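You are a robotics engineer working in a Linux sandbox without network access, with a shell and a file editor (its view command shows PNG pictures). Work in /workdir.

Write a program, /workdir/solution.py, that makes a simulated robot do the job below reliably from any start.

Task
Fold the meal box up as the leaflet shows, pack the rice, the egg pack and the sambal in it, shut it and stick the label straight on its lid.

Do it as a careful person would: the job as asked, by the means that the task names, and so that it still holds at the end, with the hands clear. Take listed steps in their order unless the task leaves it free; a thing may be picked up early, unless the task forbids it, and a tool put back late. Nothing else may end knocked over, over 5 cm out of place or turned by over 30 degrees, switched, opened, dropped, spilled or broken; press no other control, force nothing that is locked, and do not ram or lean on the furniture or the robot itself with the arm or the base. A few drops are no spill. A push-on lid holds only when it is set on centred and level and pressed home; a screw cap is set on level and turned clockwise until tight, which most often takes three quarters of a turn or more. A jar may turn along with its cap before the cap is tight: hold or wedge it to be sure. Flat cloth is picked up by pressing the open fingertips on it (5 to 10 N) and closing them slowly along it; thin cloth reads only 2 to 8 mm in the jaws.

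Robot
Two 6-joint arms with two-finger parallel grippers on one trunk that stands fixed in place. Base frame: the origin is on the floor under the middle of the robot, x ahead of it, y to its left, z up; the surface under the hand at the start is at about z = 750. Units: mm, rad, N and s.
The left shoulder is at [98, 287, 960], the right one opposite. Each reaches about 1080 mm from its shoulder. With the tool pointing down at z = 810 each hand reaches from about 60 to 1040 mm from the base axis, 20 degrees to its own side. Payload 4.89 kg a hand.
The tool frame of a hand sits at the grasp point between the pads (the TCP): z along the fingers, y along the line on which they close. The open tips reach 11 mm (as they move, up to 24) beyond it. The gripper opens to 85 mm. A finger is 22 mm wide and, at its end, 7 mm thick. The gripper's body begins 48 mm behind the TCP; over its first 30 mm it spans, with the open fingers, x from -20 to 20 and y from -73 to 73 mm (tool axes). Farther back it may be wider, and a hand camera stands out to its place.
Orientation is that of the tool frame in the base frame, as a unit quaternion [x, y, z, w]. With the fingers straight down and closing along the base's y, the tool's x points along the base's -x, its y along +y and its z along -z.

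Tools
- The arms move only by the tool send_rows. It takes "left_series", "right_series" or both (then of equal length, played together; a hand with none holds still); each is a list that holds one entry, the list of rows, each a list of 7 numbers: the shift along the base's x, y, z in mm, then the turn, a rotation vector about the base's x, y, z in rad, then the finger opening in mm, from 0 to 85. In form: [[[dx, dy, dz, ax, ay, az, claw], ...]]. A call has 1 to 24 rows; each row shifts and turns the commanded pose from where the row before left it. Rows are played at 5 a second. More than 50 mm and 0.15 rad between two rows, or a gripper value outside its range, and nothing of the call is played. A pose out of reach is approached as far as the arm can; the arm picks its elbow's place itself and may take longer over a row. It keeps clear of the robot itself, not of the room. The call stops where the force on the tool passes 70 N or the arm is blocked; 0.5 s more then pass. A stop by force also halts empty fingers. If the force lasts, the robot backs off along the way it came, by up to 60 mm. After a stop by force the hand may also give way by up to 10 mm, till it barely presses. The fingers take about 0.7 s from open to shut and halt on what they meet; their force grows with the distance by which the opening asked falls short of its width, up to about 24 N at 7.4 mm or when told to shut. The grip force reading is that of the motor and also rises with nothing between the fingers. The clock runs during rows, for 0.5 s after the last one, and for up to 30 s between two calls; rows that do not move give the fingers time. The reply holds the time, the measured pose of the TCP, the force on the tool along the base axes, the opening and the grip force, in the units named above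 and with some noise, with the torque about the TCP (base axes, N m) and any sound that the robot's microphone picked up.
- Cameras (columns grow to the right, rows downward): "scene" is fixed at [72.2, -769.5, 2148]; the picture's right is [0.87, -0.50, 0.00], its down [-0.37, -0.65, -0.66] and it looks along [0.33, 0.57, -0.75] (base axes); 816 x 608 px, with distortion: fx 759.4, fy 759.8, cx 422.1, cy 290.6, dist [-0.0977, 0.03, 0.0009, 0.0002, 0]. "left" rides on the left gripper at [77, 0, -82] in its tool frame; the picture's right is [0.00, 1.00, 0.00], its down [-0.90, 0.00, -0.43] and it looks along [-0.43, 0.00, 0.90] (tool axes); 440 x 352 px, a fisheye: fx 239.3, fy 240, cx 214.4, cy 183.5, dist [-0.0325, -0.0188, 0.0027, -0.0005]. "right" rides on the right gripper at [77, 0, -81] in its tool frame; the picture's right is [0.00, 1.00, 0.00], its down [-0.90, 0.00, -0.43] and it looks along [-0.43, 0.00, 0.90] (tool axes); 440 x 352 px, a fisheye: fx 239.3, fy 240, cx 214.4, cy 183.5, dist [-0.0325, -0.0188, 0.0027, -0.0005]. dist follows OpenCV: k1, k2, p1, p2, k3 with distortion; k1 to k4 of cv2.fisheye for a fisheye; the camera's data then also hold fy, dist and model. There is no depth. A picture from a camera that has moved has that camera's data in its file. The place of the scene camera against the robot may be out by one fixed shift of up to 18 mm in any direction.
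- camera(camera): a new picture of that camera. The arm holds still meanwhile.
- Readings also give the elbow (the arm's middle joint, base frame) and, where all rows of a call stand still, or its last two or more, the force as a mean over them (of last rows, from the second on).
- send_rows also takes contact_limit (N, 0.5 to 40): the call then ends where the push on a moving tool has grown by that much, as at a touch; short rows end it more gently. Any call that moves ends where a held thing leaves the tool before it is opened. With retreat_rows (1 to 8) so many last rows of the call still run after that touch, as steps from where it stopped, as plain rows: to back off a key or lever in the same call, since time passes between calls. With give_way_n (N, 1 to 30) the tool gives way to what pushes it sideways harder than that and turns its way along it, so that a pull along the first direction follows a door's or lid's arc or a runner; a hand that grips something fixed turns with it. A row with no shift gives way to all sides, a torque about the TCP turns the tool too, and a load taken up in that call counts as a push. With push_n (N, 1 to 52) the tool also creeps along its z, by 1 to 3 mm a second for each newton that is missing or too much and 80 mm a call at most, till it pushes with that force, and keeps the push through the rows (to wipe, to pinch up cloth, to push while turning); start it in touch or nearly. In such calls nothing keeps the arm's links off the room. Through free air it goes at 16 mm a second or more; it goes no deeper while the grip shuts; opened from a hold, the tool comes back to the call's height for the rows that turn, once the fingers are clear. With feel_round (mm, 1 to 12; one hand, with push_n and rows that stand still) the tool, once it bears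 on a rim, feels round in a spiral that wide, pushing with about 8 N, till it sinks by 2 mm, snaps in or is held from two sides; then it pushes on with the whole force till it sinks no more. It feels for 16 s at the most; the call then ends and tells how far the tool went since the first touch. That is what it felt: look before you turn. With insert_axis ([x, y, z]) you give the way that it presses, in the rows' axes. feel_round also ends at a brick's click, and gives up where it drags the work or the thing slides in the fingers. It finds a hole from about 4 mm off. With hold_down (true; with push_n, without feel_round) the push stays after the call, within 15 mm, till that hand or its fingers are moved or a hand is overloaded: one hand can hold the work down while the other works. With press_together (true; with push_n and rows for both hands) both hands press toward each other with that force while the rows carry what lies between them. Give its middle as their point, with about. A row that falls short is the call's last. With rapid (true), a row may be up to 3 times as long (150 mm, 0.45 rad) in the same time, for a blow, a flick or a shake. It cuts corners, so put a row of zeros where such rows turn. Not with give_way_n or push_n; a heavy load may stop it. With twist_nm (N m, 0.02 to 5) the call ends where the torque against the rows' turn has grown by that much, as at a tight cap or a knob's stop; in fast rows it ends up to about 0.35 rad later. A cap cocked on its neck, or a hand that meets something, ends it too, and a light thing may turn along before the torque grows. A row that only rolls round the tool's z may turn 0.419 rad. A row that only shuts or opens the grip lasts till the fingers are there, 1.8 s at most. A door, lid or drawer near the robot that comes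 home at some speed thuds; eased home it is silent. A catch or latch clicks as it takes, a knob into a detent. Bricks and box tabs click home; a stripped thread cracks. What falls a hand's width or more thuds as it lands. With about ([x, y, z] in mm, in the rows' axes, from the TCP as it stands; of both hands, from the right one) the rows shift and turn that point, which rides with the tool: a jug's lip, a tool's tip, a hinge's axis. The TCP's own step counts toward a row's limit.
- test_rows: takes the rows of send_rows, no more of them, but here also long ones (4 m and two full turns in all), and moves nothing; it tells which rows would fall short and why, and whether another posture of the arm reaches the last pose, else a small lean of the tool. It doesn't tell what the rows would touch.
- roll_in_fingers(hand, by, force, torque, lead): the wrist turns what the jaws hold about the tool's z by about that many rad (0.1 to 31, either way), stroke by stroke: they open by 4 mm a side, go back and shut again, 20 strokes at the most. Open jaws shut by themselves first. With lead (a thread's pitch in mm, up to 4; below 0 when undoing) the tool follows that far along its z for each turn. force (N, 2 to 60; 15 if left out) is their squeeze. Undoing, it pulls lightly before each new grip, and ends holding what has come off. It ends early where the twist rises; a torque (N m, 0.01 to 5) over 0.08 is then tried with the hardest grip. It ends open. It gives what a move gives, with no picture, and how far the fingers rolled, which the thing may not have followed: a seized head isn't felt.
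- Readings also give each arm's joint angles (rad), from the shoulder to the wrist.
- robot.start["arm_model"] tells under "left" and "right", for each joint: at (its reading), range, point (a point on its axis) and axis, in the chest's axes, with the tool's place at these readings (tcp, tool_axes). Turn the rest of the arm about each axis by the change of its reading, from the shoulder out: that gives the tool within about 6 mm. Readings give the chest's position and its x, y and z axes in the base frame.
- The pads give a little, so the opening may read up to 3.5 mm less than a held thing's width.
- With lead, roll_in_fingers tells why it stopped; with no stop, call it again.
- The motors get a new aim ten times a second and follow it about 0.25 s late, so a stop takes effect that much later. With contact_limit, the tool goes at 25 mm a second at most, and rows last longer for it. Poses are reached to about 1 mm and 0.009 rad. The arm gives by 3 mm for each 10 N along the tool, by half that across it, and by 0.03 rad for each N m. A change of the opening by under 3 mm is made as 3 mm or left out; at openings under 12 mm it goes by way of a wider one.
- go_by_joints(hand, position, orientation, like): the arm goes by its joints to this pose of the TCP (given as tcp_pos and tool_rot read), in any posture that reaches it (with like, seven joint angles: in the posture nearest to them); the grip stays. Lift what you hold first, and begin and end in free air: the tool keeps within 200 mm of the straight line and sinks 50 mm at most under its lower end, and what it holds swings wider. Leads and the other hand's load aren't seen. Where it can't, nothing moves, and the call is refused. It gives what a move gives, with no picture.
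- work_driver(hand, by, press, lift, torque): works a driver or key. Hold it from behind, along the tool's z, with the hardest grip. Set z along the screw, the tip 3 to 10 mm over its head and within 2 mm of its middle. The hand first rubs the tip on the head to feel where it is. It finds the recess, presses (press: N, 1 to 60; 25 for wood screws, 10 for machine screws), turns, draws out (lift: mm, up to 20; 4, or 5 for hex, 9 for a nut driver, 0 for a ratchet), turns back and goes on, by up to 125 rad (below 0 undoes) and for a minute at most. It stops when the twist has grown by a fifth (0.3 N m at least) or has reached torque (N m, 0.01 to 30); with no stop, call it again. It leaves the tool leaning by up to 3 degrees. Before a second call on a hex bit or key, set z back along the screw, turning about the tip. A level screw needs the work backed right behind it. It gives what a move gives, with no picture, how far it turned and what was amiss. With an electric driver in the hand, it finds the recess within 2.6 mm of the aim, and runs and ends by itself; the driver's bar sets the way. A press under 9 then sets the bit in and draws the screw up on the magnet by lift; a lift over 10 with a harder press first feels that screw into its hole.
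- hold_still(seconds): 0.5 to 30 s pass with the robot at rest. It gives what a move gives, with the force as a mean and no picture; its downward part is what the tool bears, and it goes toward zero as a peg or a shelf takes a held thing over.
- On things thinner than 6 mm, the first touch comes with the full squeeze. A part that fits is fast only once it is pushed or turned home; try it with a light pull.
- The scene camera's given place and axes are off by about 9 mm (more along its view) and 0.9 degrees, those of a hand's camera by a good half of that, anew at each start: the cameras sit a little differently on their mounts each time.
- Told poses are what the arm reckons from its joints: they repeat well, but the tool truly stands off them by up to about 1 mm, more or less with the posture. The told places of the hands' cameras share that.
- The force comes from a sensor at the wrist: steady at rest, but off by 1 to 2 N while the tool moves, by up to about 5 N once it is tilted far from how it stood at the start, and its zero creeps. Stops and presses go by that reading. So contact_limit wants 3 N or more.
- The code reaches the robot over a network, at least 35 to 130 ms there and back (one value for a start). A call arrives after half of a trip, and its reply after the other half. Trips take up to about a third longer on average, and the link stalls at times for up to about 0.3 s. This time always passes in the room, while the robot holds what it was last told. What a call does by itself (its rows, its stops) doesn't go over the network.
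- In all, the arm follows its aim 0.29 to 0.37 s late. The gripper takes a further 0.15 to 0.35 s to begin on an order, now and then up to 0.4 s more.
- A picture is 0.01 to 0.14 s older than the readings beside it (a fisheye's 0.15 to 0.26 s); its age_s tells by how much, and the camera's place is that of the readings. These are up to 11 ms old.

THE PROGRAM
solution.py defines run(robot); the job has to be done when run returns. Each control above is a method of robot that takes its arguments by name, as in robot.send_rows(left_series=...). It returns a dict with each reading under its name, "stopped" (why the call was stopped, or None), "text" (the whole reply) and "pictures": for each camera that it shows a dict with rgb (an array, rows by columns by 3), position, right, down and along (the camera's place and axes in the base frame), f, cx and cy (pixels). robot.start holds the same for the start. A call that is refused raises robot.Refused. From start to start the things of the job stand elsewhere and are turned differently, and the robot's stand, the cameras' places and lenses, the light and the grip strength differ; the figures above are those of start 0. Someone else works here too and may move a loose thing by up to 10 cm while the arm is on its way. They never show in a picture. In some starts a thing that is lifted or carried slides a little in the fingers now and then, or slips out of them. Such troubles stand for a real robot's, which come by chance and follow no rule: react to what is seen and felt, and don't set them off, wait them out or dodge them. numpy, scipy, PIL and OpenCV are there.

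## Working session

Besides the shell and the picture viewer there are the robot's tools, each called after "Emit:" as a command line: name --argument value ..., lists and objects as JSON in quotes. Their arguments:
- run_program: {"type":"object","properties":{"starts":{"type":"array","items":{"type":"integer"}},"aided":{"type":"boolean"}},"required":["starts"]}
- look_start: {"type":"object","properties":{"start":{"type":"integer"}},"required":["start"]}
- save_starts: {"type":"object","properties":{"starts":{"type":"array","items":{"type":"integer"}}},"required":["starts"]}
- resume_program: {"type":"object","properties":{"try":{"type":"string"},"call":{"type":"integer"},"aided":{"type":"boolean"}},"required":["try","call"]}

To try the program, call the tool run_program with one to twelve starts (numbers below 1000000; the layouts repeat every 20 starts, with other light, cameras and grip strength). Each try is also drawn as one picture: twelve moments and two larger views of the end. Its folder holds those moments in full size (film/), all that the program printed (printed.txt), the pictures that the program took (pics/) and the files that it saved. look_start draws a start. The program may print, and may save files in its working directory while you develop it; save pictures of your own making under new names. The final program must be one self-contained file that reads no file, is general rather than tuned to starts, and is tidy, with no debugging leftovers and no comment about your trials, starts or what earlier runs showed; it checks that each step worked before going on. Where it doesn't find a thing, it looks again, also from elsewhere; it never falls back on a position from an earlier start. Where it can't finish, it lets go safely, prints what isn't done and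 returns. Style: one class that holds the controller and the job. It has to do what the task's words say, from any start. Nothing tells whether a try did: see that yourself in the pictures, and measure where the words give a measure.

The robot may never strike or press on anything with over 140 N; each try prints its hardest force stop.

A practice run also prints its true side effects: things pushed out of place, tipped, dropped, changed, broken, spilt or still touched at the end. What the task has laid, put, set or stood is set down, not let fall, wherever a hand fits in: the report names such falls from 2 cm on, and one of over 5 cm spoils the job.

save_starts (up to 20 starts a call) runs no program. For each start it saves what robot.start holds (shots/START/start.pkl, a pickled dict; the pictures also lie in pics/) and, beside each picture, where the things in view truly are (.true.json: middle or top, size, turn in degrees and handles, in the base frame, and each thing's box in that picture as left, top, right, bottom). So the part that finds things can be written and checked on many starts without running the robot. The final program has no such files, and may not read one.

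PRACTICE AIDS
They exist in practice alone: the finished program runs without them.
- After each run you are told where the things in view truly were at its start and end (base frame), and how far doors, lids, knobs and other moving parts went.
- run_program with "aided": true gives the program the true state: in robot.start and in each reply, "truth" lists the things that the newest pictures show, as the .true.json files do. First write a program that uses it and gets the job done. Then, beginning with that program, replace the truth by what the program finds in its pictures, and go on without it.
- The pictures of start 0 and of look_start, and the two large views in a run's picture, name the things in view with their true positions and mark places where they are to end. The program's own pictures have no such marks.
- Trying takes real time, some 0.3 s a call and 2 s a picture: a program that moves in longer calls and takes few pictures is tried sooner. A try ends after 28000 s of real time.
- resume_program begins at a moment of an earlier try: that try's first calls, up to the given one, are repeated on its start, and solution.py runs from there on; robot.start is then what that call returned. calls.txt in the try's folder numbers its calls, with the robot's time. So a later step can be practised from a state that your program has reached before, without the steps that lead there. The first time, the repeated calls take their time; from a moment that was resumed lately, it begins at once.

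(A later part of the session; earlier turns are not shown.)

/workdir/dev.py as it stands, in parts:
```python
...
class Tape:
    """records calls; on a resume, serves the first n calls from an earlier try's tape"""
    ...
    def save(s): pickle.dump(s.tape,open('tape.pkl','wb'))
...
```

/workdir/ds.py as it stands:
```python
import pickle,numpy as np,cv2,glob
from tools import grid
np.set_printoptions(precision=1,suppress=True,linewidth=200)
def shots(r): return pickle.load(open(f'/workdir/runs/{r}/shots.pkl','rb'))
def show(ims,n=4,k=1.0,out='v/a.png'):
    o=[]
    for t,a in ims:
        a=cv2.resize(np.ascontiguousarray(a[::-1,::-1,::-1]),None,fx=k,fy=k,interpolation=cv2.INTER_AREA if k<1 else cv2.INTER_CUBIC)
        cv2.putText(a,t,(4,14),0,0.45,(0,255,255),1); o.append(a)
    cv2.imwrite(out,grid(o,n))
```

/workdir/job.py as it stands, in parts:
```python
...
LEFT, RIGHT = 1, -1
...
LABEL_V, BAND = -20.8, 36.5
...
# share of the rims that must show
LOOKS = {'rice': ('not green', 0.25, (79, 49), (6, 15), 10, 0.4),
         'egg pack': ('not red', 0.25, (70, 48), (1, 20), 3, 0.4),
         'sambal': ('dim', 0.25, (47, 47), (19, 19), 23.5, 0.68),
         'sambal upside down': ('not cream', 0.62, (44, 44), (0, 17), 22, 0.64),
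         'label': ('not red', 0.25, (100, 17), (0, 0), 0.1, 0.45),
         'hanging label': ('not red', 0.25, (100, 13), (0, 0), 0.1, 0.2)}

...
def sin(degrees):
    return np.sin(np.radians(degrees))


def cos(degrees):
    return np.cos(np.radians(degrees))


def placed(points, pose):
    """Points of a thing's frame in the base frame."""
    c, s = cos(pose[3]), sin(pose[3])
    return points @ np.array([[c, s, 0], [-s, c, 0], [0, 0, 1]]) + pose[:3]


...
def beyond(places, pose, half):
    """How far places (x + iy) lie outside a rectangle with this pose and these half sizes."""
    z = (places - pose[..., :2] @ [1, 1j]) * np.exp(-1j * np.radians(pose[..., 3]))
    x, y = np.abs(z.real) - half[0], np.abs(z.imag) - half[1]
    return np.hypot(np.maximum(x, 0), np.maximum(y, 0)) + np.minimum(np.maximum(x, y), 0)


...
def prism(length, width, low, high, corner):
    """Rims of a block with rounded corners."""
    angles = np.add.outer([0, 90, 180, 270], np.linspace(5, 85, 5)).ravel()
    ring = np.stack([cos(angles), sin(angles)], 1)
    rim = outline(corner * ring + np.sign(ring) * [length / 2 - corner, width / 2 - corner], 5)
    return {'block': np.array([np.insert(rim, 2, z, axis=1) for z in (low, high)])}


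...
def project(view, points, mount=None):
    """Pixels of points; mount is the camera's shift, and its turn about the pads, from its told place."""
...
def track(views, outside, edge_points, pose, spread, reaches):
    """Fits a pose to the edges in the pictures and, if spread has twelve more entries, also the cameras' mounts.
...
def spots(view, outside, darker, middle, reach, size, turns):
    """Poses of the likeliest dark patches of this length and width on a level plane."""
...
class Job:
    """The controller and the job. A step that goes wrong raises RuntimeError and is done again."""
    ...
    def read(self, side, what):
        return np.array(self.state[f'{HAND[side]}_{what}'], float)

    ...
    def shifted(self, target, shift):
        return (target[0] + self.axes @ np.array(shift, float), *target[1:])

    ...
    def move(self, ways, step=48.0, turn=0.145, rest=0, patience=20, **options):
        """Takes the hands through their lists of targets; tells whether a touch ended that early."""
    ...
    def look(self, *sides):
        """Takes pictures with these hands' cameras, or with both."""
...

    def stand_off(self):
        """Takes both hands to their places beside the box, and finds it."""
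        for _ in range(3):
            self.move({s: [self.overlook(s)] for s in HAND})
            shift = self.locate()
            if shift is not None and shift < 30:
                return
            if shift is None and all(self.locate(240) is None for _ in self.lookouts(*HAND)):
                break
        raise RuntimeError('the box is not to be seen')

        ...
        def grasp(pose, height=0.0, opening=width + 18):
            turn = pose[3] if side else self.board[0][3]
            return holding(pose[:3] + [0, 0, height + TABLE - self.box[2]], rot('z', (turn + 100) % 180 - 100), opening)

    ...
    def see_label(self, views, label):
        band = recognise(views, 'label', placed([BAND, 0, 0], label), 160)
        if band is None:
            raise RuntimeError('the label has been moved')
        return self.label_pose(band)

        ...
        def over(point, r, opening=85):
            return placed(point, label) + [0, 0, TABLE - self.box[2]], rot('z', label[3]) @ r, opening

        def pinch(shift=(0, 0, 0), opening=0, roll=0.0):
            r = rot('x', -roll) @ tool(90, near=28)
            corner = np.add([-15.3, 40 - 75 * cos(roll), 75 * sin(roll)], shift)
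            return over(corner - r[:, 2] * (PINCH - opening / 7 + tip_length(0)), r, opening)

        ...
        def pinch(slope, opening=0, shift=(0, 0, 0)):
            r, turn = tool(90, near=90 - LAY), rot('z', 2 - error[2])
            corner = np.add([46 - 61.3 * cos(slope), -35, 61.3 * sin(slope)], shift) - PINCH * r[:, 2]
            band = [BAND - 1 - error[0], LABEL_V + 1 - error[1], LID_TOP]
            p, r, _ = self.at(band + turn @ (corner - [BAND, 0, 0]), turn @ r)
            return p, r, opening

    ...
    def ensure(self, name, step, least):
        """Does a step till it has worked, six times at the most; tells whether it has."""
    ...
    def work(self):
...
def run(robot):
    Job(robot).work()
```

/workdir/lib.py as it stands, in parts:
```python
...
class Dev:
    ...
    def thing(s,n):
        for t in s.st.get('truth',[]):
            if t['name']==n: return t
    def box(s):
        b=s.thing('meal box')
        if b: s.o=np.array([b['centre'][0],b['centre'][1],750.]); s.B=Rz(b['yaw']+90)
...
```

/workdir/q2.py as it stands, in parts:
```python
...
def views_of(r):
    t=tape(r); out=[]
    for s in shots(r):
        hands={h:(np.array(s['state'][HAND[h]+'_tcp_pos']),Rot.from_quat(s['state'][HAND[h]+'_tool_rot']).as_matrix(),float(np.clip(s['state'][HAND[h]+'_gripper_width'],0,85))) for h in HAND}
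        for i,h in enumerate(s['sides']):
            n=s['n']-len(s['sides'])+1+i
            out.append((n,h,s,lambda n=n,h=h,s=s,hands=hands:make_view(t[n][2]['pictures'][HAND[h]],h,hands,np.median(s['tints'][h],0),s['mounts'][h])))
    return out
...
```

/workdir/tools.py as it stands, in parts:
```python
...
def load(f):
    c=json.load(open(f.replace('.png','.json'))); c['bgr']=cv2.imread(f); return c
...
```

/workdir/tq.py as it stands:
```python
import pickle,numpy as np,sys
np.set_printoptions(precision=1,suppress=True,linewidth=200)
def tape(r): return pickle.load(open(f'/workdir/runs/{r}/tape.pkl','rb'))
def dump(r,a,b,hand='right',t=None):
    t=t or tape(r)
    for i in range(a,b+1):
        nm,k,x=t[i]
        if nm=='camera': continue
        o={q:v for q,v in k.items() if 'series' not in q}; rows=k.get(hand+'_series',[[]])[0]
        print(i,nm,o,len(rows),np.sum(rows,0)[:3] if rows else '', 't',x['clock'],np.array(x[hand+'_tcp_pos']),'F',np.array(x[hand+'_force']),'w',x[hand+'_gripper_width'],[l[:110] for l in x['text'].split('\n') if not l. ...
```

```bash
cd /workdir; cat replay.py; cat q2.py; OMP_NUM_THREADS=1 python replay.py job_082 082_start618 082_start609 2>&1 | tail -5; tail -12 runs/082_start618/log.txt | cut -c1-250; python - <<'P'
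from tq import *
t=tape('082_start618')
print([(i,k['camera'][0]) for i,(n,k,x) in enumerate(t) if n=='camera' and i>340])
P
```

```text
# python replay.py module RUN...  : makes log.txt and shots.pkl for recorded tries
import sys,os,importlib; sys.path.insert(0,'/workdir')
sys.modules['job']=importlib.import_module(sys.argv[1])
from dev import *
from multiprocessing import Pool
def one(run):
    os.chdir('/workdir/runs/'+run)
    if os.path.exists('log.txt'): os.remove('log.txt')
    ref=pickle.load(open('tape.pkl','rb'))
    class R:
        class Refused(Exception): pass
        start=ref[0][2]; n=0
        def __getattr__(s,nm):
            def f(**k):
                R.n+=1; a,b,c=ref[R.n]; assert a==nm,(R.n,a,nm)
                if 'refused' in c: raise R.Refused(c['refused'])
                return c
            return f
    Tape.save=lambda s:None
    sys.stdout=open(os.devnull,'w')
    drive(R(),lambda d:d.work()); return run,R.n,len(ref)-1
if __name__=='__main__':
    with Pool(6) as p: print(p.map(one,sys.argv[2:],1))
import sys
from ds import *
from tq import *
from job import *
def views_of(r):
    t=tape(r); out=[]
    for s in shots(r):
        hands={h:(np.array(s['state'][HAND[h]+'_tcp_pos']),Rot.from_quat(s['state'][HAND[h]+'_tool_rot']).as_matrix(),float(np.clip(s['state'][HAND[h]+'_gripper_width'],0,85))) for h in HAND}
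        for i,h in enumerate(s['sides']):
            n=s['n']-len(s['sides'])+1+i
            out.append((n,h,s,lambda n=n,h=h,s=s,hands=hands:make_view(t[n][2]['pictures'][HAND[h]],h,hands,np.median(s['tints'][h],0),s['mounts'][h])))
    return out
if __name__=='__main__':
    ims=[]
    for n,h,s,mk in views_of('063_start25'):
        if n in (334,337,344,352,358,360,362):
            v=mk(); c=np.array(s['known']['sambal']['centre']); p=project(v,c+[0,0,9])
            col=v['colour']; w=np.log(col[...,0]/col[...,2])
            ring=[project(v,c+[0,0,9]+r*np.array([[cos(a),sin(a),0] for a in range(0,360,30)])) for r in (19,36)]
            print(n,'in',sample(w,ring[0]).round(2),sample(col[...,2],ring[0]).mean().round(),'\n   out',sample(w,ring[1]).round(2),sample(col[...,2],ring[1]).round())
[('082_start618', 436, 436), ('082_start609', 593, 593)]
aborted the egg pack has been moved #361 t=558 | 
Fegg pack #375 t=578 L0.91/0 <egg None> <egg None> | 
aborted the egg pack has been moved #375 t=578 | 
Fegg pack #389 t=596 L0.86/2 <egg None> <egg None> |l [73.4 306.8 88.3] F[0 -1 0] w66 |r [-12.7 -238.9 229.8] F[-1 1 0] w85 | 
aborted the egg pack has been moved #389 t=596 | 
Fegg pack #403 t=615 L0.86/1 <egg None> <egg None> |r [-8.6 -240.2 230.3] F[0 0 0] w85 | 
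aborted the egg pack has been moved #403 t=615 | 
Fegg pack #415 t=631 L0.87/1 <egg None> | 
aborted the egg pack has been moved #415 t=631 | 
Fegg pack #429 t=650 L0.89/1 <egg None> <egg None> | 
aborted the egg pack has been moved #429 t=650 | 
end #436 t=659 L0.92/2 |l [-14. 238.1 230.2] F[1 0 -1] w85 | 
[(341, 'l'), (345, 'l'), (346, 'r'), (352, 'l'), (353, 'r'), (355, 'l'), (356, 'r'), (358, 'l'), (361, 'l'), (367, 'l'), (368, 'r'), (370, 'l'), (372, 'l'), (375, 'l'), (381, 'l'), (382, 'r'), (384, 'l'), (386, 'l'), (389, 'l'), (395, 'l'), (396, 'r'), (398, 'l'), (400, 'l'), (403, 'l'), (409, 'l'), (410, 'r'), (412, 'l'), (415, 'l'), (421, 'l'), (422, 'r'), (424, 'l'), (426, 'l'), (429, 'l'), (435, 'l'), (436, 'r')]
```

```bash
cd /workdir; cat > q12.py <<'P'
from q2 import *
ims=[]
for n,h,s,mk in views_of('082_start618'):
    if n in (358,361,370,372,375,384):
        v=mk(); ims.append((str(n),v['rgb'])); 
        g=np.uint8(v['not red']*255*(0.6+0.4*v['free'])); ims.append((str(n),np.dstack([g]*3)))
        outside,darker,size,heights,corner,least=LOOKS['egg pack']
        ep=partial(silhouette,prism(*size,*heights,corner),['block'])
        mid=np.array([670,325,s['box'][2]+8])
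        for pose in spots(v,outside,darker,mid+[0,0,10.5],150,size,range(0,180,6)):
            pose[2]=mid[2]; print(n,pose,track([v],outside,ep,pose,[10,10,0,8],(8,4,3)))
        p=project(v,mid+[0,0,19]); ring=project(v,mid+[0,0,19]+20*np.array([[cos(a),sin(a),0] for a in range(0,360,30)]))
        print(n,[v['rgb'][int(y),int(x)].tolist() for x,y in ring])
show(ims,4)
P
python q12.py
```

```text
358 [673.  325.  758.6 114. ] (array([671.4, 323.7, 758.6, 111.6]), np.float64(0.8401564213940569), np.float64(4.476817150538569))
358 [[211, 53, 30], [211, 51, 28], [208, 60, 36], [242, 119, 94], [245, 135, 107], [211, 55, 35], [227, 92, 77], [206, 87, 71], [208, 76, 55], [255, 250, 221], [246, 195, 59], [255, 250, 218]]
361 [661.  337.  758.6  48. ] (array([658.2, 334.5, 758.6,  47.4]), np.float64(0.023200843525899933), np.float64(14.1906677709517))
361 [[255, 255, 255], [255, 254, 254], [253, 241, 230], [240, 188, 177], [255, 189, 173], [217, 85, 70], [230, 84, 68], [238, 81, 64], [240, 82, 62], [255, 255, 223], [255, 245, 151], [255, 254, 254]]
370 [667.  337.  758.6  18. ] (array([678.2, 337.1, 758.6,  19.5]), np.float64(0.32992706694238233), np.float64(6.419355066735877))
370 [[233, 58, 33], [235, 60, 34], [233, 61, 35], [249, 109, 82], [255, 139, 110], [234, 60, 37], [232, 93, 75], [247, 99, 82], [236, 77, 58], [255, 255, 222], [243, 223, 88], [255, 255, 234]]
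372 [670.  325.  758.6 114. ] (array([670.4, 324.6, 758.6, 111.1]), np.float64(1.0), np.float64(6.24450288790879))
372 [[202, 58, 32], [206, 66, 36], [210, 53, 28], [249, 113, 87], [237, 105, 78], [216, 51, 28], [223, 77, 58], [224, 72, 51], [212, 58, 39], [255, 254, 214], [243, 221, 125], [255, 251, 214]]
375 [661.  337.  758.6  54. ] (array([659.5, 334. , 758.6,  52.9]), np.float64(0.02702204430780566), np.float64(13.393965325608846))
375 [[255, 235, 223], [255, 236, 225], [255, 255, 255], [255, 229, 213], [251, 175, 159], [207, 85, 73], [217, 80, 66], [223, 76, 61], [230, 86, 68], [255, 255, 228], [255, 247, 176], [255, 254, 255]]
384 [667.  337.  758.6  18. ] (array([678.2, 337.1, 758.6,  19.1]), np.float64(0.32992992892000866), np.float64(6.407799414919749))
384 [[214, 53, 30], [212, 50, 27], [211, 58, 33], [233, 106, 80], [239, 127, 100], [213, 55, 35], [223, 85, 68], [220, 92, 77], [205, 70, 51], [255, 254, 222], [247, 200, 63], [255, 236, 214]]
```

View /workdir/v/a.png

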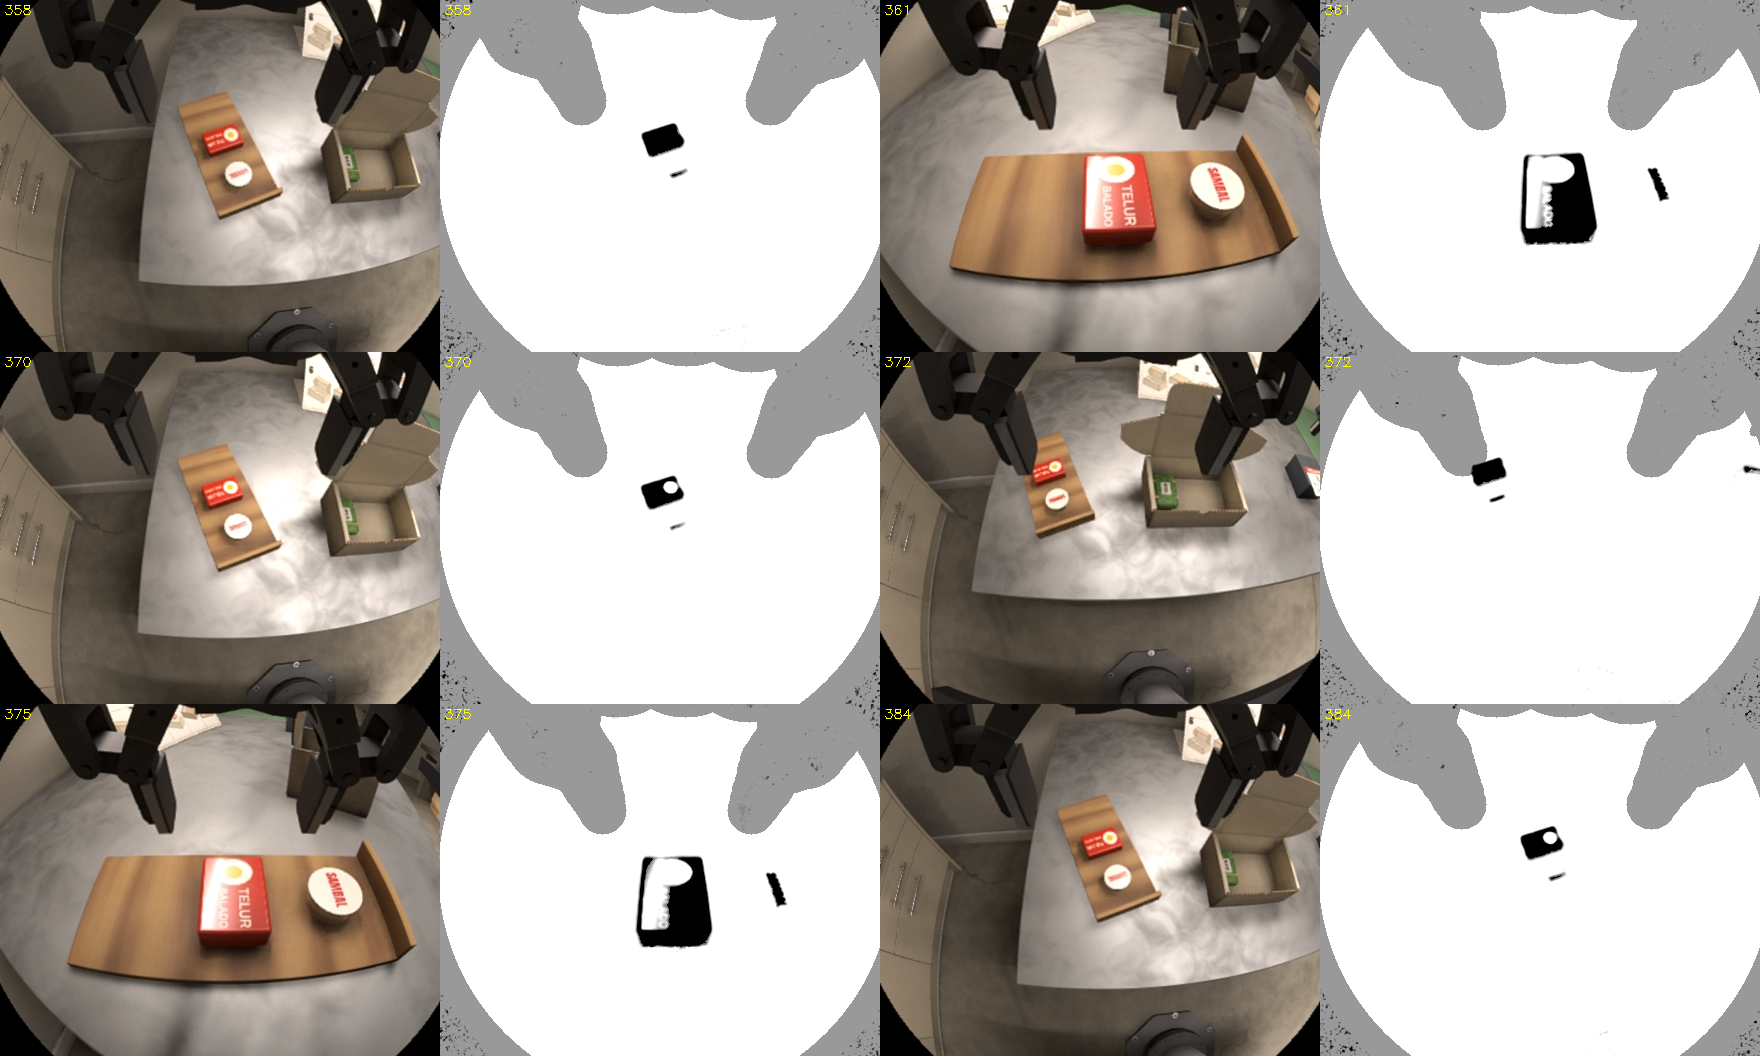

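```bash
cd /workdir; cat > rec1.py <<'P'
# python rec1.py module RUN... : stores every call of recognise made in a recorded try
import sys,os,importlib,copy; sys.path.insert(0,'/workdir')
sys.modules['job']=job=importlib.import_module(sys.argv[1])
from dev import *
from multiprocessing import Pool
def one(run):
    os.chdir('/workdir/runs/'+run)
    ref=pickle.load(open('tape.pkl','rb')); out=[]
    class R:
        class Refused(Exception): pass
        start=ref[0][2]; n=0
        def __getattr__(s,nm):
            def f(**k):
                R.n+=1; a,b,c=ref[R.n]; assert a==nm,(R.n,a,nm)
                if 'refused' in c: raise R.Refused(c['refused'])
                return c
            return f
    mk,rc=job.make_view,job.recognise
    def make_view(*a):
        v=mk(*a); v['args']=copy.deepcopy(a); return v
    def recognise(views,name,middle,reach,turns=range(0,180,6),allowed=lambda p:True):
        p=rc(views,name,middle,reach,turns,allowed)
        out.append((R.n,[v['args'] for v in views],name,np.array(middle),reach,turns,None if p is None else p.copy(),J.box.copy())); return p
    job.make_view,job.recognise=make_view,recognise
    sys.stdout=open(os.devnull,'w')
    J=job.Job(R())
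    try: J.work()
    except Exception as e: pass
    job.make_view,job.recognise=mk,rc
    pickle.dump(out,open('recs.pkl','wb')); return run[4:],R.n==len(ref)-1,len(out)
if __name__=='__main__':
    with Pool(6) as p: print(p.map(one,sys.argv[2:],1))
P
nproc; export OMP_NUM_THREADS=1; time python rec1.py job_082 $(cd runs; ls -d 082_*); python rec1.py job_076 $(cd runs; ls -d 076_*);  python rec1.py job_073 $(cd runs; ls -d 073_*); python rec1.py job_072 $(cd runs; ls -d 072_*); python rec1.py job_071 $(cd runs; ls -d 071_*)
```

```text
2
[('start609', True, 31), ('start611', True, 21), ('start612', True, 21), ('start613', True, 24), ('start614', True, 21), ('start615', True, 21), ('start616', True, 23), ('start618', True, 24), ('start620', True, 21), ('start627', True, 21), ('start628', True, 21), ('start639', True, 21)]
[('start503', True, 25), ('start505', True, 25), ('start507', True, 21), ('start508', True, 22), ('start509', True, 25), ('start511', True, 21), ('start512', True, 24), ('start513', True, 21), ('start514', True, 21), ('start515', True, 21), ('start516', True, 22), ('start518', True, 23)]
[('start400', True, 21), ('start401', True, 21), ('start402', True, 21), ('start403', True, 25), ('start404', True, 24), ('start406', True, 21), ('start407', True, 21), ('start410', True, 21), ('start413', True, 15), ('start415', True, 26), ('start417', True, 25), ('start419', True, 21)]
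[('start303', True, 25), ('start304', True, 25), ('start305', True, 23), ('start308', True, 21), ('start309', True, 26), ('start311', True, 21), ('start312', True, 21), ('start314', True, 21), ('start315', True, 21), ('start316', True, 26), ('start317', True, 31), ('start318', True, 26)]
Still running in the background as job /tmp/bash_jobs.1000/3e643dfa3396 (pid 15551).
real	2m1.909s
user	3m52.875s
sys	0m7.132s
```

```bash
cd /workdir; grep -n "def make_view" -A 30 job.py | head -34; grep -n "for height in (70, 30)" -B3 -A8 job.py; grep -n "def see_label" -A 28 job.py; grep -n binary_fill_holes job.py
```

```text
255:def make_view(picture, side, hands, tint, mount):
256-    """A picture with the images that tell the things apart, and the mask of what the hands leave free."""
257-    view = dict(picture, side=side, hand=hands[side][:2], mount=mount,
258-                axes=np.array([picture[k] for k in ('right', 'down', 'along')]).T)
259-    raw = cv2.GaussianBlur(picture['rgb'].astype(np.float32), (0, 0), 0.7)
260-    view['colour'] = colour = (raw / tint + 3).astype(np.float32)
261-    red, green, blue = np.log(colour).transpose(2, 0, 1)
262-    limit = np.interp(raw[..., :2].mean(2), [40, 140, 210, 235, 255], [0.15, 0.09, 0.075, 0.045, -0.04])
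263-    view['table'] = np.clip(0.5 + (limit - red + blue) / 0.09, 0, 1)
264-    for key, excess in (('not green', (green - red - 0.15) / 0.24), ('not red', (red - 2 * green + blue - 0.25) / 0.4)):
265-        patches = binary_fill_holes(binary_closing(excess > 0, iterations=2))
266-        view[key] = np.clip(0.5 - excess, 0, 1) * ~binary_erosion(patches)
267-    view['dim'] = -2 * blue
268-    warmth = cv2.blur(red - blue, (3, 3))
269-    warmth -= cv2.medianBlur(np.uint8(np.clip(warmth, -0.05, 0.05) * 1000 + 50), 121) / 1000 - 0.05
270-    not_cream = np.clip(abs(warmth - 0.11) / 0.04 - 1.6, 0, 1)
271-    view['not cream'] = cv2.morphologyEx(not_cream, cv2.MORPH_OPEN, np.ones((7, 7)))
272-    view['free'] = free = np.zeros(red.shape, np.uint8)
273-    cv2.circle(free, (int(view['cx']), int(view['cy'])), int(0.95 * view['f']), 1, -1)
274-    for hand, (position, axes, opening) in hands.items():
275-        fingers, body = hand_balls(opening)
276-        balls = fingers if hand == side else np.vstack([fingers, body])
277-        middles = position + balls[:, :3] @ axes.T
278-        radii = view['f'] * np.arcsin(np.minimum(balls[:, 3] / np.linalg.norm(middles - view['position'], axis=1), 1))
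279-        for pixel, radius in zip(project(view, middles), radii):
280-            cv2.circle(free, tuple(map(int, pixel)), int(radius), 0, -1)
281-    view['coarse'] = {k: cv2.resize(view['table'] * free, None, fx=1 / k, fy=1 / k, interpolation=cv2.INTER_AREA)
282-                      for k in (2, 4)}
283-    return view
284-
285-
1130-        food = self.hunt(LEFT, name, BOARD)
1131-        self.make_room('packing', food)
1132-        self.move({LEFT: [grasp(food, 190, 85)]})
1133:        for height in (70, 30):
1134-            food[2] = self.box[2] + BOARD * (beyond(complex(*food[:2]), *self.board) < 0)
1135-            self.move({LEFT: [grasp(food, height)]}, rest=1)
1136-            before, food = food, recognise(self.look(LEFT), name, food[:3], 150, allowed=self.outside_box)
1137-            self.note(f'F{name}')
1138-            if food is None or np.linalg.norm((food - before)[:2]) > height / 3:
1139-                raise RuntimeError(f'the {name} has been moved')
1140-        touched = self.move({LEFT: [grasp(food, 20), grasp(food)]}, rest=1, contact_limit=4)
1141-        short = touched * (self.pose(LEFT)[0][2] - grasp(food)[0][2] + 1)
1313:    def see_label(self, views, label):
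1314-        band = recognise(views, 'label', placed([BAND, 0, 0], label), 160)
1315-        if band is None:
1316-            raise RuntimeError('the label has been moved')
1317-        return self.label_pose(band)
1318-
1319-    def peel_label(self):
1320-        """Scoops up the label's free third, which bends 15 mm before its middle, and peels from the right corner."""
1321-        def over(point, r, opening=85):
1322-            return placed(point, label) + [0, 0, TABLE - self.box[2]], rot('z', label[3]) @ r, opening
1323-
1324-        def pinch(shift=(0, 0, 0), opening=0, roll=0.0):
1325-            r = rot('x', -roll) @ tool(90, near=28)
1326-            corner = np.add([-15.3, 40 - 75 * cos(roll), 75 * sin(roll)], shift)
1327-            return over(corner - r[:, 2] * (PINCH - opening / 7 + tip_length(0)), r, opening)
1328-
1329-        label, views = self.label_pose(self.hunt(RIGHT, 'label', FEEDER)), []
1330-        for point, r in (([10, 0, 110], tool()), ([0, -20, 70], tool(70, near=10))):
1331-            self.move({RIGHT: [over(point, r)]}, rest=1)
1332-            views = self.look(RIGHT) + views
1333-            label = self.see_label(views, label)
1334-        self.note('Flabel')
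1335-        self.move({RIGHT: [pinch((-20, 0, 35), 36)]}, rest=1)
1336-        if np.linalg.norm(self.see_label(self.look(RIGHT), label) - label) > 9:
1337-            raise RuntimeError('the label has been moved')
1338-        self.move({RIGHT: [pinch((-20, 0, -16), 36), (*pinch((-2.5, 0, -16), 36), 7), (*pinch(opening=36), 5)]}, rest=1)
1339-        self.note('scooped')
1340-        self.move({RIGHT: [pinch(opening=16)]})
1341-        self.move({RIGHT: [pinch()]}, rest=2)
12:from scipy.ndimage import binary_closing, binary_erosion, binary_fill_holes, map_coordinates
265:        patches = binary_fill_holes(binary_closing(excess > 0, iterations=2))
```

```bash
cd /workdir; python - <<'P'
s=open('job.py').read()
a='''    for key, excess in (('not green', (green - red - 0.15) / 0.24), ('not red', (red - 2 * green + blue - 0.25) / 0.4)):
        patches = binary_fill_holes(binary_closing(excess > 0, iterations=2))
        view[key] = np.clip(0.5 - excess, 0, 1) * ~binary_erosion(patches)
'''
s=s.replace(a,'')
b="    view['coarse'] = {k:"
s=s.replace(b,'''    for key, excess in (('not green', (green - red - 0.15) / 0.24), ('not red', (red - 2 * green + blue - 0.25) / 0.4)):
        patches = binary_fill_holes(binary_closing(excess > 0, iterations=2))
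        inside = binary_erosion(patches) | binary_erosion(hulls(patches * free), iterations=3)
        view[key] = np.clip(0.5 - excess, 0, 1) * ~inside
'''+b)
s=s.replace('''def make_view(picture,''','''def hulls(patches):
    """Each patch of a mask filled out to its convex hull, which covers print and glare on a thing."""
    mask = np.zeros_like(patches)
    for rim in cv2.findContours(patches, cv2.RETR_EXTERNAL, cv2.CHAIN_APPROX_SIMPLE)[0]:
        cv2.fillConvexPoly(mask, cv2.convexHull(rim), 1)
    return mask


def make_view(picture,''')
open('job.py','w').write(s)
P
cat > rec2.py <<'P'
import sys,glob,pickle,numpy as np,job
from multiprocessing import Pool
np.set_printoptions(precision=1,suppress=True,linewidth=200)
def one(f):
    out=[]
    for n,args,name,mid,reach,turns,old,box in pickle.load(open(f,'rb')):
        views=[job.make_view(*a) for a in args]
        inbox=name in job.FOOD and reach==130
        allowed=(lambda p:True) if reach in(75,160) else (lambda p:(job.beyond(complex(*p[:2]),box,(job.HALF_U,job.HALF_V))>(0 if inbox else 12))!=inbox)
        new=job.recognise(views,name,mid,reach,turns,allowed)
        out.append((f[5:17],n,name,reach,old,new))
    return out
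if __name__=='__main__':
    with Pool(2) as p: R=sum(p.map(one,sorted(glob.glob('runs/*/recs.pkl')),1),[])
    pickle.dump(R,open('v/rec2.pkl','wb'))
    D={}
    for r,n,name,reach,old,new in R:
        if old is None or new is None:
            print(r,n,name,reach,old,new); continue
        d=np.r_[(new-old)[:2],(new[3]-old[3]+90)%180-90]
        D.setdefault((name,reach),[]).append(d)
        if np.abs(d).max()>1.5: print(r,n,name,reach,'diff',d)
    for k,d in D.items(): print(k,len(d),np.mean(d,0),np.std(d,0),np.abs(d).max(0))
P
cat /tmp/bash_jobs.1000/3e643dfa3396/stdout | tail -1; sleep 45; ls runs/*/recs.pkl | wc -l; OMP_NUM_THREADS=1 python rec2.py
```

```text
[('start200', False, 20), ('start201', False, 20), ('start202', False, 24), ('start203', False, 26), ('start206', False, 20), ('start207', False, 20), ('start209', True, 3), ('start210', False, 20), ('start211', False, 21), ('start213', False, 22), ('start216', True, 4), ('start219', False, 20)]
60
071_start202 383 sambal 130 None None
071_start203 30 label 330 None None
071_start203 32 label 330 None None
071_start203 393 egg pack 330 None [643.8 430.1 759.   78.7]
071_start203 395 egg pack 330 None None
071_start203 520 label 330 None None
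071_start203 522 label 330 None None
071_start211 26 rice 330 None None
071_start213 348 egg pack 330 None [661.6 400.9 758.9  86.4]
071_start213 350 egg pack 330 None None
071_start216 28 egg pack 330 None [603.1 274.1 758.8 105.8]
072_start303 30 label 330 None None
072_start303 32 label 330 None None
072_start303 492 label 330 None None
072_start303 494 label 330 None None
072_start304 28 egg pack 330 None [649.9 400.2 758.9  73.8]
072_start304 30 egg pack 330 None None
072_start304 335 egg pack 330 None [649.4 400.2 758.9  73.7]
072_start304 337 egg pack 330 None None
072_start304 344 egg pack 150 diff [-0.1  0.   2.2]
072_start305 308 rice 330 None [792.6 367.4 758.6  63.9]
072_start305 310 rice 330 None None
072_start308 28 egg pack 330 diff [ 0.5 -0.7 -1.8]
072_start308 369 egg pack 150 diff [ 0.7 -0.1 -2. ]
072_start309 325 rice 330 diff [ 1.   0.9 -1.9]
072_start309 388 sambal 130 None None
072_start309 390 sambal 330 None None
072_start316 28 egg pack 330 None [604.9 270.  758.6 103.8]
072_start316 340 egg pack 330 None [604.4 269.6 758.6 103.5]
072_start317 48 rice 330 None None
072_start317 50 rice 330 None None
072_start317 384 rice 330 None None
072_start317 386 rice 330 None None
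072_start317 537 label 160 None None
072_start317 550 label 160 None None
072_start317 563 label 160 None None
072_start317 576 label 160 None None
072_start318 346 egg pack 330 None [669.3 323.7 758.6 111.3]
072_start318 367 egg pack 130 None None
073_start403 28 egg pack 330 diff [ 0.3 -0.4 -1.6]
073_start403 30 label 330 None None
073_start403 32 label 330 None None
073_start403 489 label 330 None None
073_start403 491 label 330 None None
073_start410 498 label 75 [575.4  27.4 826.7  85.3] None
073_start415 26 rice 330 diff [ 2.3 -0.3 -0.4]
073_start415 320 rice 330 diff [-0.9 -0.3  3.3]
073_start415 384 sambal 130 None None
073_start415 391 sambal 150 None [571.5 388.7 758.8   0. ]
073_start415 401 sambal 130 None None
073_start415 408 sambal 150 None [571.3 388.9 758.8   0. ]
073_start415 418 sambal 130 None None
073_start415 425 sambal 150 None [571.  388.6 758.8   0. ]
073_start417 26 rice 330 None [713.  491.8 758.8 127. ]
073_start417 28 rice 330 None None
073_start417 312 rice 330 None None
073_start417 314 rice 330 None None
076_start503 30 label 330 None None
076_start503 32 label 330 None None
076_start503 485 label 330 None None
076_start503 487 label 330 None None
076_start505 26 rice 330 None [792.  366.5 758.5  64.8]
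076_start505 28 rice 330 None None
076_start505 321 rice 330 None [793.7 365.7 758.5  64.4]
076_start505 323 rice 330 None None
076_start508 336 egg pack 330 None [669.7 358.1 758.3  67.8]
076_start508 343 egg pack 150 diff [-0.2  0.1 -2.5]
076_start509 353 egg pack 130 None None
076_start511 26 rice 330 diff [-2.5  1.8  3.7]
076_start515 26 rice 330 diff [ 1.2 -0.5  1.6]
076_start515 341 egg pack 150 diff [-0.3  0.  -2.5]
076_start516 28 egg pack 330 None [602.9 273.3 758.2 106. ]
076_start518 26 rice 330 diff [ 0.1  0.9 -6.9]
076_start518 28 egg pack 330 None [668.6 325.9 758.1 111.2]
076_start518 356 egg pack 330 None [668.2 325.7 758.1 111.5]
082_start609 364 rice 130 None None
082_start609 392 rice 130 None None
082_start609 419 egg pack 150 None [550.1 333.6 759.  122.3]
082_start609 567 hanging label 75 diff [-0.7  0.5  1.5]
082_start613 28 egg pack 330 None [659.9 402.  758.9  89.8]
082_start613 350 egg pack 330 None [659.9 402.  758.9  89.6]
082_start613 352 egg pack 330 None None
082_start616 28 egg pack 330 None [606.  270.  759.1 106.5]
082_start616 327 rice 150 diff [ 0.5 -1.7 -0.1]
082_start616 344 egg pack 330 None [605.2 270.6 759.1 105.8]
082_start618 28 egg pack 330 None [671.2 323.9 758.6 110.2]
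082_start618 361 egg pack 150 None [670.3 324.4 758.6 111.3]
082_start618 370 egg pack 330 None [671.3 323.6 758.6 110.2]
082_start618 375 egg pack 150 None [670.  323.9 758.6 112. ]
082_start618 384 egg pack 330 None [671.2 323.6 758.6 110.3]
082_start618 389 egg pack 150 None [670.1 324.7 758.6 111.9]
082_start618 398 egg pack 330 None [670.8 323.9 758.6 111.8]
082_start618 403 egg pack 150 None [670.1 325.  758.6 111.8]
082_start618 415 egg pack 150 None [670.  324.5 758.6 111.2]
082_start618 424 egg pack 330 None [671.3 323.3 758.6 109.7]
082_start618 429 egg pack 150 None [670.  324.8 758.6 111.8]
('rice', 330) 123 [ 0.1  0.  -0. ] [0.5 0.3 0.9] [2.5 1.8 6.9]
('egg pack', 330) 126 [-0. -0. -0.] [0.1 0.1 0.2] [0.5 0.7 1.8]
('label', 330) 118 [0. 0. 0.] [0. 0. 0.] [0. 0. 0.]
('rice', 150) 126 [ 0. -0.  0.] [0.1 0.2 0.2] [0.5 1.7 0.7]
('rice', 130) 57 [-0. -0.  0.] [0.  0.  0.1] [0.1 0.1 0.2]
('egg pack', 150) 118 [ 0.   0.  -0.1] [0.1 0.1 0.5] [0.7 0.3 2.5]
('egg pack', 130) 56 [-0. -0. -0.] [0. 0. 0.] [0.2 0.1 0.1]
('sambal', 330) 63 [0. 0. 0.] [0. 0. 0.] [0. 0. 0.]
('sambal', 150) 123 [0. 0. 0.] [0. 0. 0.] [0. 0. 0.]
('sambal', 130) 55 [0. 0. 0.] [0. 0. 0.] [0. 0. 0.]
('label', 160) 166 [0. 0. 0.] [0. 0. 0.] [0. 0. 0.]
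('hanging label', 75) 54 [-0.2 -0.   0.2] [0.2 0.2 0.4] [0.7 0.5 1.5]
('label', 75) 43 [-0.  0. -0.] [0. 0. 0.] [0.  0.  0.1]
```

```bash
cd /workdir; cat > q13.py <<'P'
import pickle,job,job_082,sys
from ds import *
from job import *
R=pickle.load(open('v/rec2.pkl','rb'))
for r,n,name,reach,old,new in R:
    if (r,n) in [('072_start304',344),('072_start308',369),('076_start508',343),('076_start515',341),('076_start518',26),('076_start511',26)]: print(r,old,new)
ims=[]
for r,k in (('073_start410',498),('072_start317',537),('076_start518',26),('073_start417',312)):
    for n,args,name,mid,reach,turns,old,box in pickle.load(open(f'runs/{r}/recs.pkl','rb')):
        if n==k:
            v=job.make_view(*args[0]); o=job_082.make_view(*args[0]); key=LOOKS[name][0]
            ims+=[(f'{r} {n}',v['rgb'])]+[(name,np.dstack([np.uint8(x[key]*255*(0.6+0.4*x['free']))]*3)) for x in (o,v)]
            outside,darker,size,heights,corner,least=LOOKS[name]
            ep=partial(silhouette,prism(*size,*heights,corner),['block'])
            for x in (o,v):
              for pose in spots(x,outside,darker,mid+[0,0,np.mean(heights)],reach,size,turns):
                pose[2]=mid[2]; print(r,pose,track([x],outside,ep,pose,[10,10,0,8],(8,4,3)))
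show(ims,6,0.7)
P
python q13.py
```

```text
072_start304 [649.8 400.3 758.9  74.2] [649.7 400.4 758.9  76.4]
072_start308 [669.8 359.6 759.   69.3] [670.5 359.4 759.   67.3]
076_start508 [669.6 359.4 758.3  70.7] [669.4 359.5 758.3  68.2]
076_start511 [557.8 249.4 758.4  48.2] [555.2 251.2 758.4  51.9]
076_start515 [672.4 416.1 758.7  81.4] [672.1 416.1 758.7  79. ]
076_start518 [751.4 356.5 758.1 114.7] [751.5 357.4 758.1 107.8]
073_start410 [575.3  28.4 826.7  85.4] (array([575.4,  27.4, 826.7,  85.3]), np.float64(0.9102984506598281), np.float64(1.4132983431274384))
073_start410 [575.3  28.4 826.7  85.4] (array([576.2,  27.3, 826.7,  85.9]), np.float64(0.41305892185976356), np.float64(1.791667642717355))
072_start317 [ 651.5 -339.6  823.9   72. ] (array([ 652.6, -337.1,  823.9,   74.9]), np.float64(0.8986664142386108), np.float64(1.3735552830866518))
072_start317 [ 651.5 -339.6  823.9   72. ] (array([ 652.6, -337.1,  823.9,   74.9]), np.float64(0.8986664142386108), np.float64(1.3735552830866518))
076_start518 [749.  355.  758.1 114. ] (array([751.4, 356.5, 758.1, 114.7]), np.float64(0.5817985161034321), np.float64(6.408589124906035))
076_start518 [749.  358.  758.1 108. ] (array([751.5, 357.4, 758.1, 107.8]), np.float64(0.6058855100312189), np.float64(6.426937233787128))
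073_start417 [710.  490.  758.8 132. ] (array([713.1, 491.8, 758.8, 131. ]), np.float64(0.7727009288716323), np.float64(7.311325717619219))
073_start417 [710.  490.  758.8 132. ] (array([712.3, 491.8, 758.8, 129.6]), np.float64(0.8720827153938673), np.float64(7.255667647769097))
```

View /workdir/v/a.png

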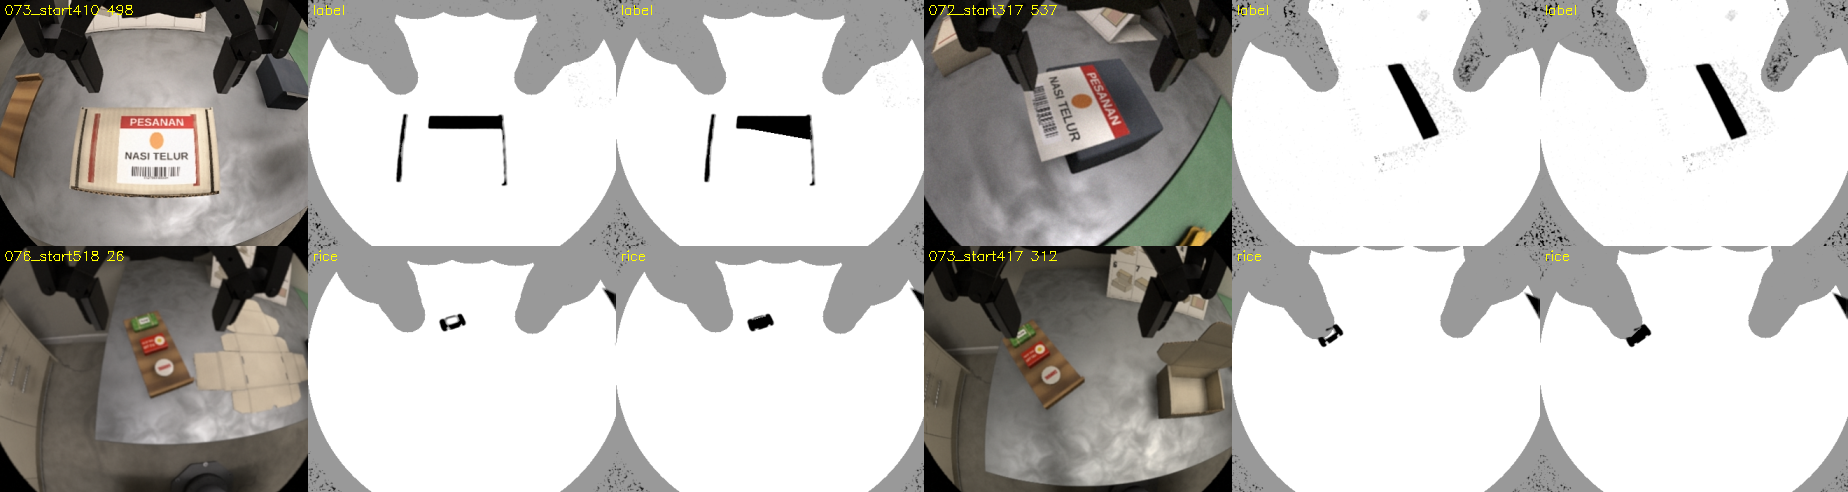

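```bash
cd /workdir; python - <<'P'
s=open('job.py').read()
def rep(a,b):
    global s
    assert s.count(a)==1,a
    s=s.replace(a,b)
rep('''        inside = binary_erosion(patches) | binary_erosion(hulls(patches * free), iterations=3)
        view[key] = np.clip(0.5 - excess, 0, 1) * ~inside
''','''        view[key] = np.clip(0.5 - excess, 0, 1) * ~binary_erosion(patches)
        view[key + ' hull'] = view[key] * ~binary_erosion(hulls(patches * free), iterations=3)
''')
rep("'rice': ('not green', 0.25","'rice': ('not green hull', 0.25")
rep("'egg pack': ('not red', 0.25","'egg pack': ('not red hull', 0.25")
rep('''         'hanging label':''','''         'label in glare': ('not red hull', 0.25, (100, 17), (0, 0), 0.1, 0.45),
         'hanging label':''')
rep('''    def stand_off(self):''','''    def seek(self, side, target, name, middle, earlier=(), **options):
        """Takes a hand to a target and finds a thing near middle; if it does not show, looks from beside as well."""
        self.move({side: [target]}, rest=1)
        pose = recognise([*self.look(side), *earlier], name, middle, 160, **options)
        for shift in ((0, 45 * side, 25), (-45, 0, 25)):
            if pose is None:
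                self.move({side: [self.shifted(target, shift)]}, rest=1)
                pose = recognise([*self.look(side), *earlier], name, middle, 160, **options)
                self.move({side: [target]})
        return pose

    def stand_off(self):''')
rep('''            self.move({LEFT: [grasp(food, height)]}, rest=1)
            before, food = food, recognise(self.look(LEFT), name, food[:3], 150, allowed=self.outside_box)
''','''            before, food = food, self.seek(LEFT, grasp(food, height), name, food[:3], allowed=self.outside_box)
''')
rep('''    def see_label(self, views, label):
        band = recognise(views, 'label', placed([BAND, 0, 0], label), 160)
''','''    def see_label(self, target, label, earlier=()):
        band = self.seek(RIGHT, target, 'label', placed([BAND, 0, 0], label), earlier)
''')
rep('''            self.move({RIGHT: [over(point, r)]}, rest=1)
            views = self.look(RIGHT) + views
            label = self.see_label(views, label)
''','''            label = self.see_label(over(point, r), label, views)
            views = self.views + views
''')
rep('''        self.move({RIGHT: [pinch((-20, 0, 35), 36)]}, rest=1)
        if np.linalg.norm(self.see_label(self.look(RIGHT), label) - label) > 9:
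''','''        if np.linalg.norm(self.see_label(pinch((-20, 0, 35), 36), label) - label) > 9:
''')
open('job.py','w').write(s)
P
diff job_082.py job.py; OMP_NUM_THREADS=1 python rec2.py | grep -v "None None" | grep -v "None \[" ; cat > solution.py <<'P'
import sys; sys.path.insert(0,'/workdir')
from dev import *
import job_082
class D(Dev):
    blind=0
    def seek(s,side,target,name,*a,**k):
        # every first look fails, and every other second one
        plain=job.recognise; D.blind+=1; left=[1+D.blind%2]
        def rec(*a,**k):
            p=plain(*a,**k); left[0]-=1
            return None if left[0]>=0 else p
        job.recognise=rec
        try: return super().seek(side,target,name,*a,**k)
        finally: job.recognise=plain
    def pack(s,name):
        if name=='rice':
            s.packed['rice']=np.array([17.5,53,2.6]); return
        super().pack(name)
def run(robot):
    t=Tape(robot,'082_start618',356); import sys
    saved=job.make_view
    old=job_082.Job(t)
    steps=list(old.steps())
    while steps[0][0]!='pack the egg pack': old.ensure(*steps.pop(0))
    print(t._n)
    d=D(t); d.__dict__.update(old.__dict__)
    for x in d.steps():
        if x[0] in [y[0] for y in steps]: print(x[0],d.ensure(*x))
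    t.save()
P
```

```text
35,36c35,36
< LOOKS = {'rice': ('not green', 0.25, (79, 49), (6, 15), 10, 0.4),
<          'egg pack': ('not red', 0.25, (70, 48), (1, 20), 3, 0.4),
---
> LOOKS = {'rice': ('not green hull', 0.25, (79, 49), (6, 15), 10, 0.4),
>          'egg pack': ('not red hull', 0.25, (70, 48), (1, 20), 3, 0.4),
39a40
>          'label in glare': ('not red hull', 0.25, (100, 17), (0, 0), 0.1, 0.45),
254a256,263
> def hulls(patches):
>     """Each patch of a mask filled out to its convex hull, which covers print and glare on a thing."""
>     mask = np.zeros_like(patches)
>     for rim in cv2.findContours(patches, cv2.RETR_EXTERNAL, cv2.CHAIN_APPROX_SIMPLE)[0]:
>         cv2.fillConvexPoly(mask, cv2.convexHull(rim), 1)
>     return mask
> 
> 
264,266d272
<     for key, excess in (('not green', (green - red - 0.15) / 0.24), ('not red', (red - 2 * green + blue - 0.25) / 0.4)):
<         patches = binary_fill_holes(binary_closing(excess > 0, iterations=2))
<         view[key] = np.clip(0.5 - excess, 0, 1) * ~binary_erosion(patches)
280a287,290
>     for key, excess in (('not green', (green - red - 0.15) / 0.24), ('not red', (red - 2 * green + blue - 0.25) / 0.4)):
>         patches = binary_fill_holes(binary_closing(excess > 0, iterations=2))
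>         view[key] = np.clip(0.5 - excess, 0, 1) * ~binary_erosion(patches)
>         view[key + ' hull'] = view[key] * ~binary_erosion(hulls(patches * free), iterations=3)
661a672,682
>     def seek(self, side, target, name, middle, earlier=(), **options):
>         """Takes a hand to a target and finds a thing near middle; if it does not show, looks from beside as well."""
>         self.move({side: [target]}, rest=1)
>         pose = recognise([*self.look(side), *earlier], name, middle, 160, **options)
>         for shift in ((0, 45 * side, 25), (-45, 0, 25)):
>             if pose is None:
>                 self.move({side: [self.shifted(target, shift)]}, rest=1)
>                 pose = recognise([*self.look(side), *earlier], name, middle, 160, **options)
>                 self.move({side: [target]})
>         return pose
> 
1135,1136c1156
<             self.move({LEFT: [grasp(food, height)]}, rest=1)
<             before, food = food, recognise(self.look(LEFT), name, food[:3], 150, allowed=self.outside_box)
---
>             before, food = food, self.seek(LEFT, grasp(food, height), name, food[:3], allowed=self.outside_box)
1313,1314c1333,1334
<     def see_label(self, views, label):
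<         band = recognise(views, 'label', placed([BAND, 0, 0], label), 160)
---
>     def see_label(self, target, label, earlier=()):
>         band = self.seek(RIGHT, target, 'label', placed([BAND, 0, 0], label), earlier)
1331,1333c1351,1352
<             self.move({RIGHT: [over(point, r)]}, rest=1)
<             views = self.look(RIGHT) + views
<             label = self.see_label(views, label)
---
>             label = self.see_label(over(point, r), label, views)
>             views = self.views + views
1335,1336c1354
<         self.move({RIGHT: [pinch((-20, 0, 35), 36)]}, rest=1)
<         if np.linalg.norm(self.see_label(self.look(RIGHT), label) - label) > 9:
---
>         if np.linalg.norm(self.see_label(pinch((-20, 0, 35), 36), label) - label) > 9:
072_start304 344 egg pack 150 diff [-0.1  0.   2.2]
072_start308 28 egg pack 330 diff [ 0.5 -0.7 -1.8]
072_start308 369 egg pack 150 diff [ 0.7 -0.1 -2. ]
072_start309 325 rice 330 diff [ 1.   0.9 -1.9]
073_start403 28 egg pack 330 diff [ 0.3 -0.4 -1.6]
073_start415 26 rice 330 diff [ 2.3 -0.3 -0.4]
073_start415 320 rice 330 diff [-0.9 -0.3  3.3]
076_start508 343 egg pack 150 diff [-0.2  0.1 -2.5]
076_start511 26 rice 330 diff [-2.5  1.8  3.7]
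076_start515 26 rice 330 diff [ 1.2 -0.5  1.6]
076_start515 341 egg pack 150 diff [-0.3  0.  -2.5]
076_start518 26 rice 330 diff [ 0.1  0.9 -6.9]
082_start616 327 rice 150 diff [ 0.5 -1.7 -0.1]
('rice', 330) 123 [ 0.1  0.  -0. ] [0.5 0.3 0.9] [2.5 1.8 6.9]
('egg pack', 330) 126 [-0. -0. -0.] [0.1 0.1 0.2] [0.5 0.7 1.8]
('label', 330) 118 [0. 0. 0.] [0. 0. 0.] [0. 0. 0.]
('rice', 150) 126 [ 0. -0.  0.] [0.1 0.2 0.2] [0.5 1.7 0.7]
('rice', 130) 57 [-0. -0.  0.] [0.  0.  0.1] [0.1 0.1 0.2]
('egg pack', 150) 118 [ 0.   0.  -0.1] [0.1 0.1 0.5] [0.7 0.3 2.5]
('egg pack', 130) 56 [-0. -0. -0.] [0. 0. 0.] [0.2 0.1 0.1]
('sambal', 330) 63 [0. 0. 0.] [0. 0. 0.] [0. 0. 0.]
('sambal', 150) 123 [0. 0. 0.] [0. 0. 0.] [0. 0. 0.]
('sambal', 130) 55 [0. 0. 0.] [0. 0. 0.] [0. 0. 0.]
('label', 160) 166 [0. 0. 0.] [0. 0. 0.] [0. 0. 0.]
('hanging label', 75) 54 [0. 0. 0.] [0. 0. 0.] [0. 0. 0.]
('label', 75) 44 [0. 0. 0.] [0. 0. 0.] [0. 0. 0.]
```

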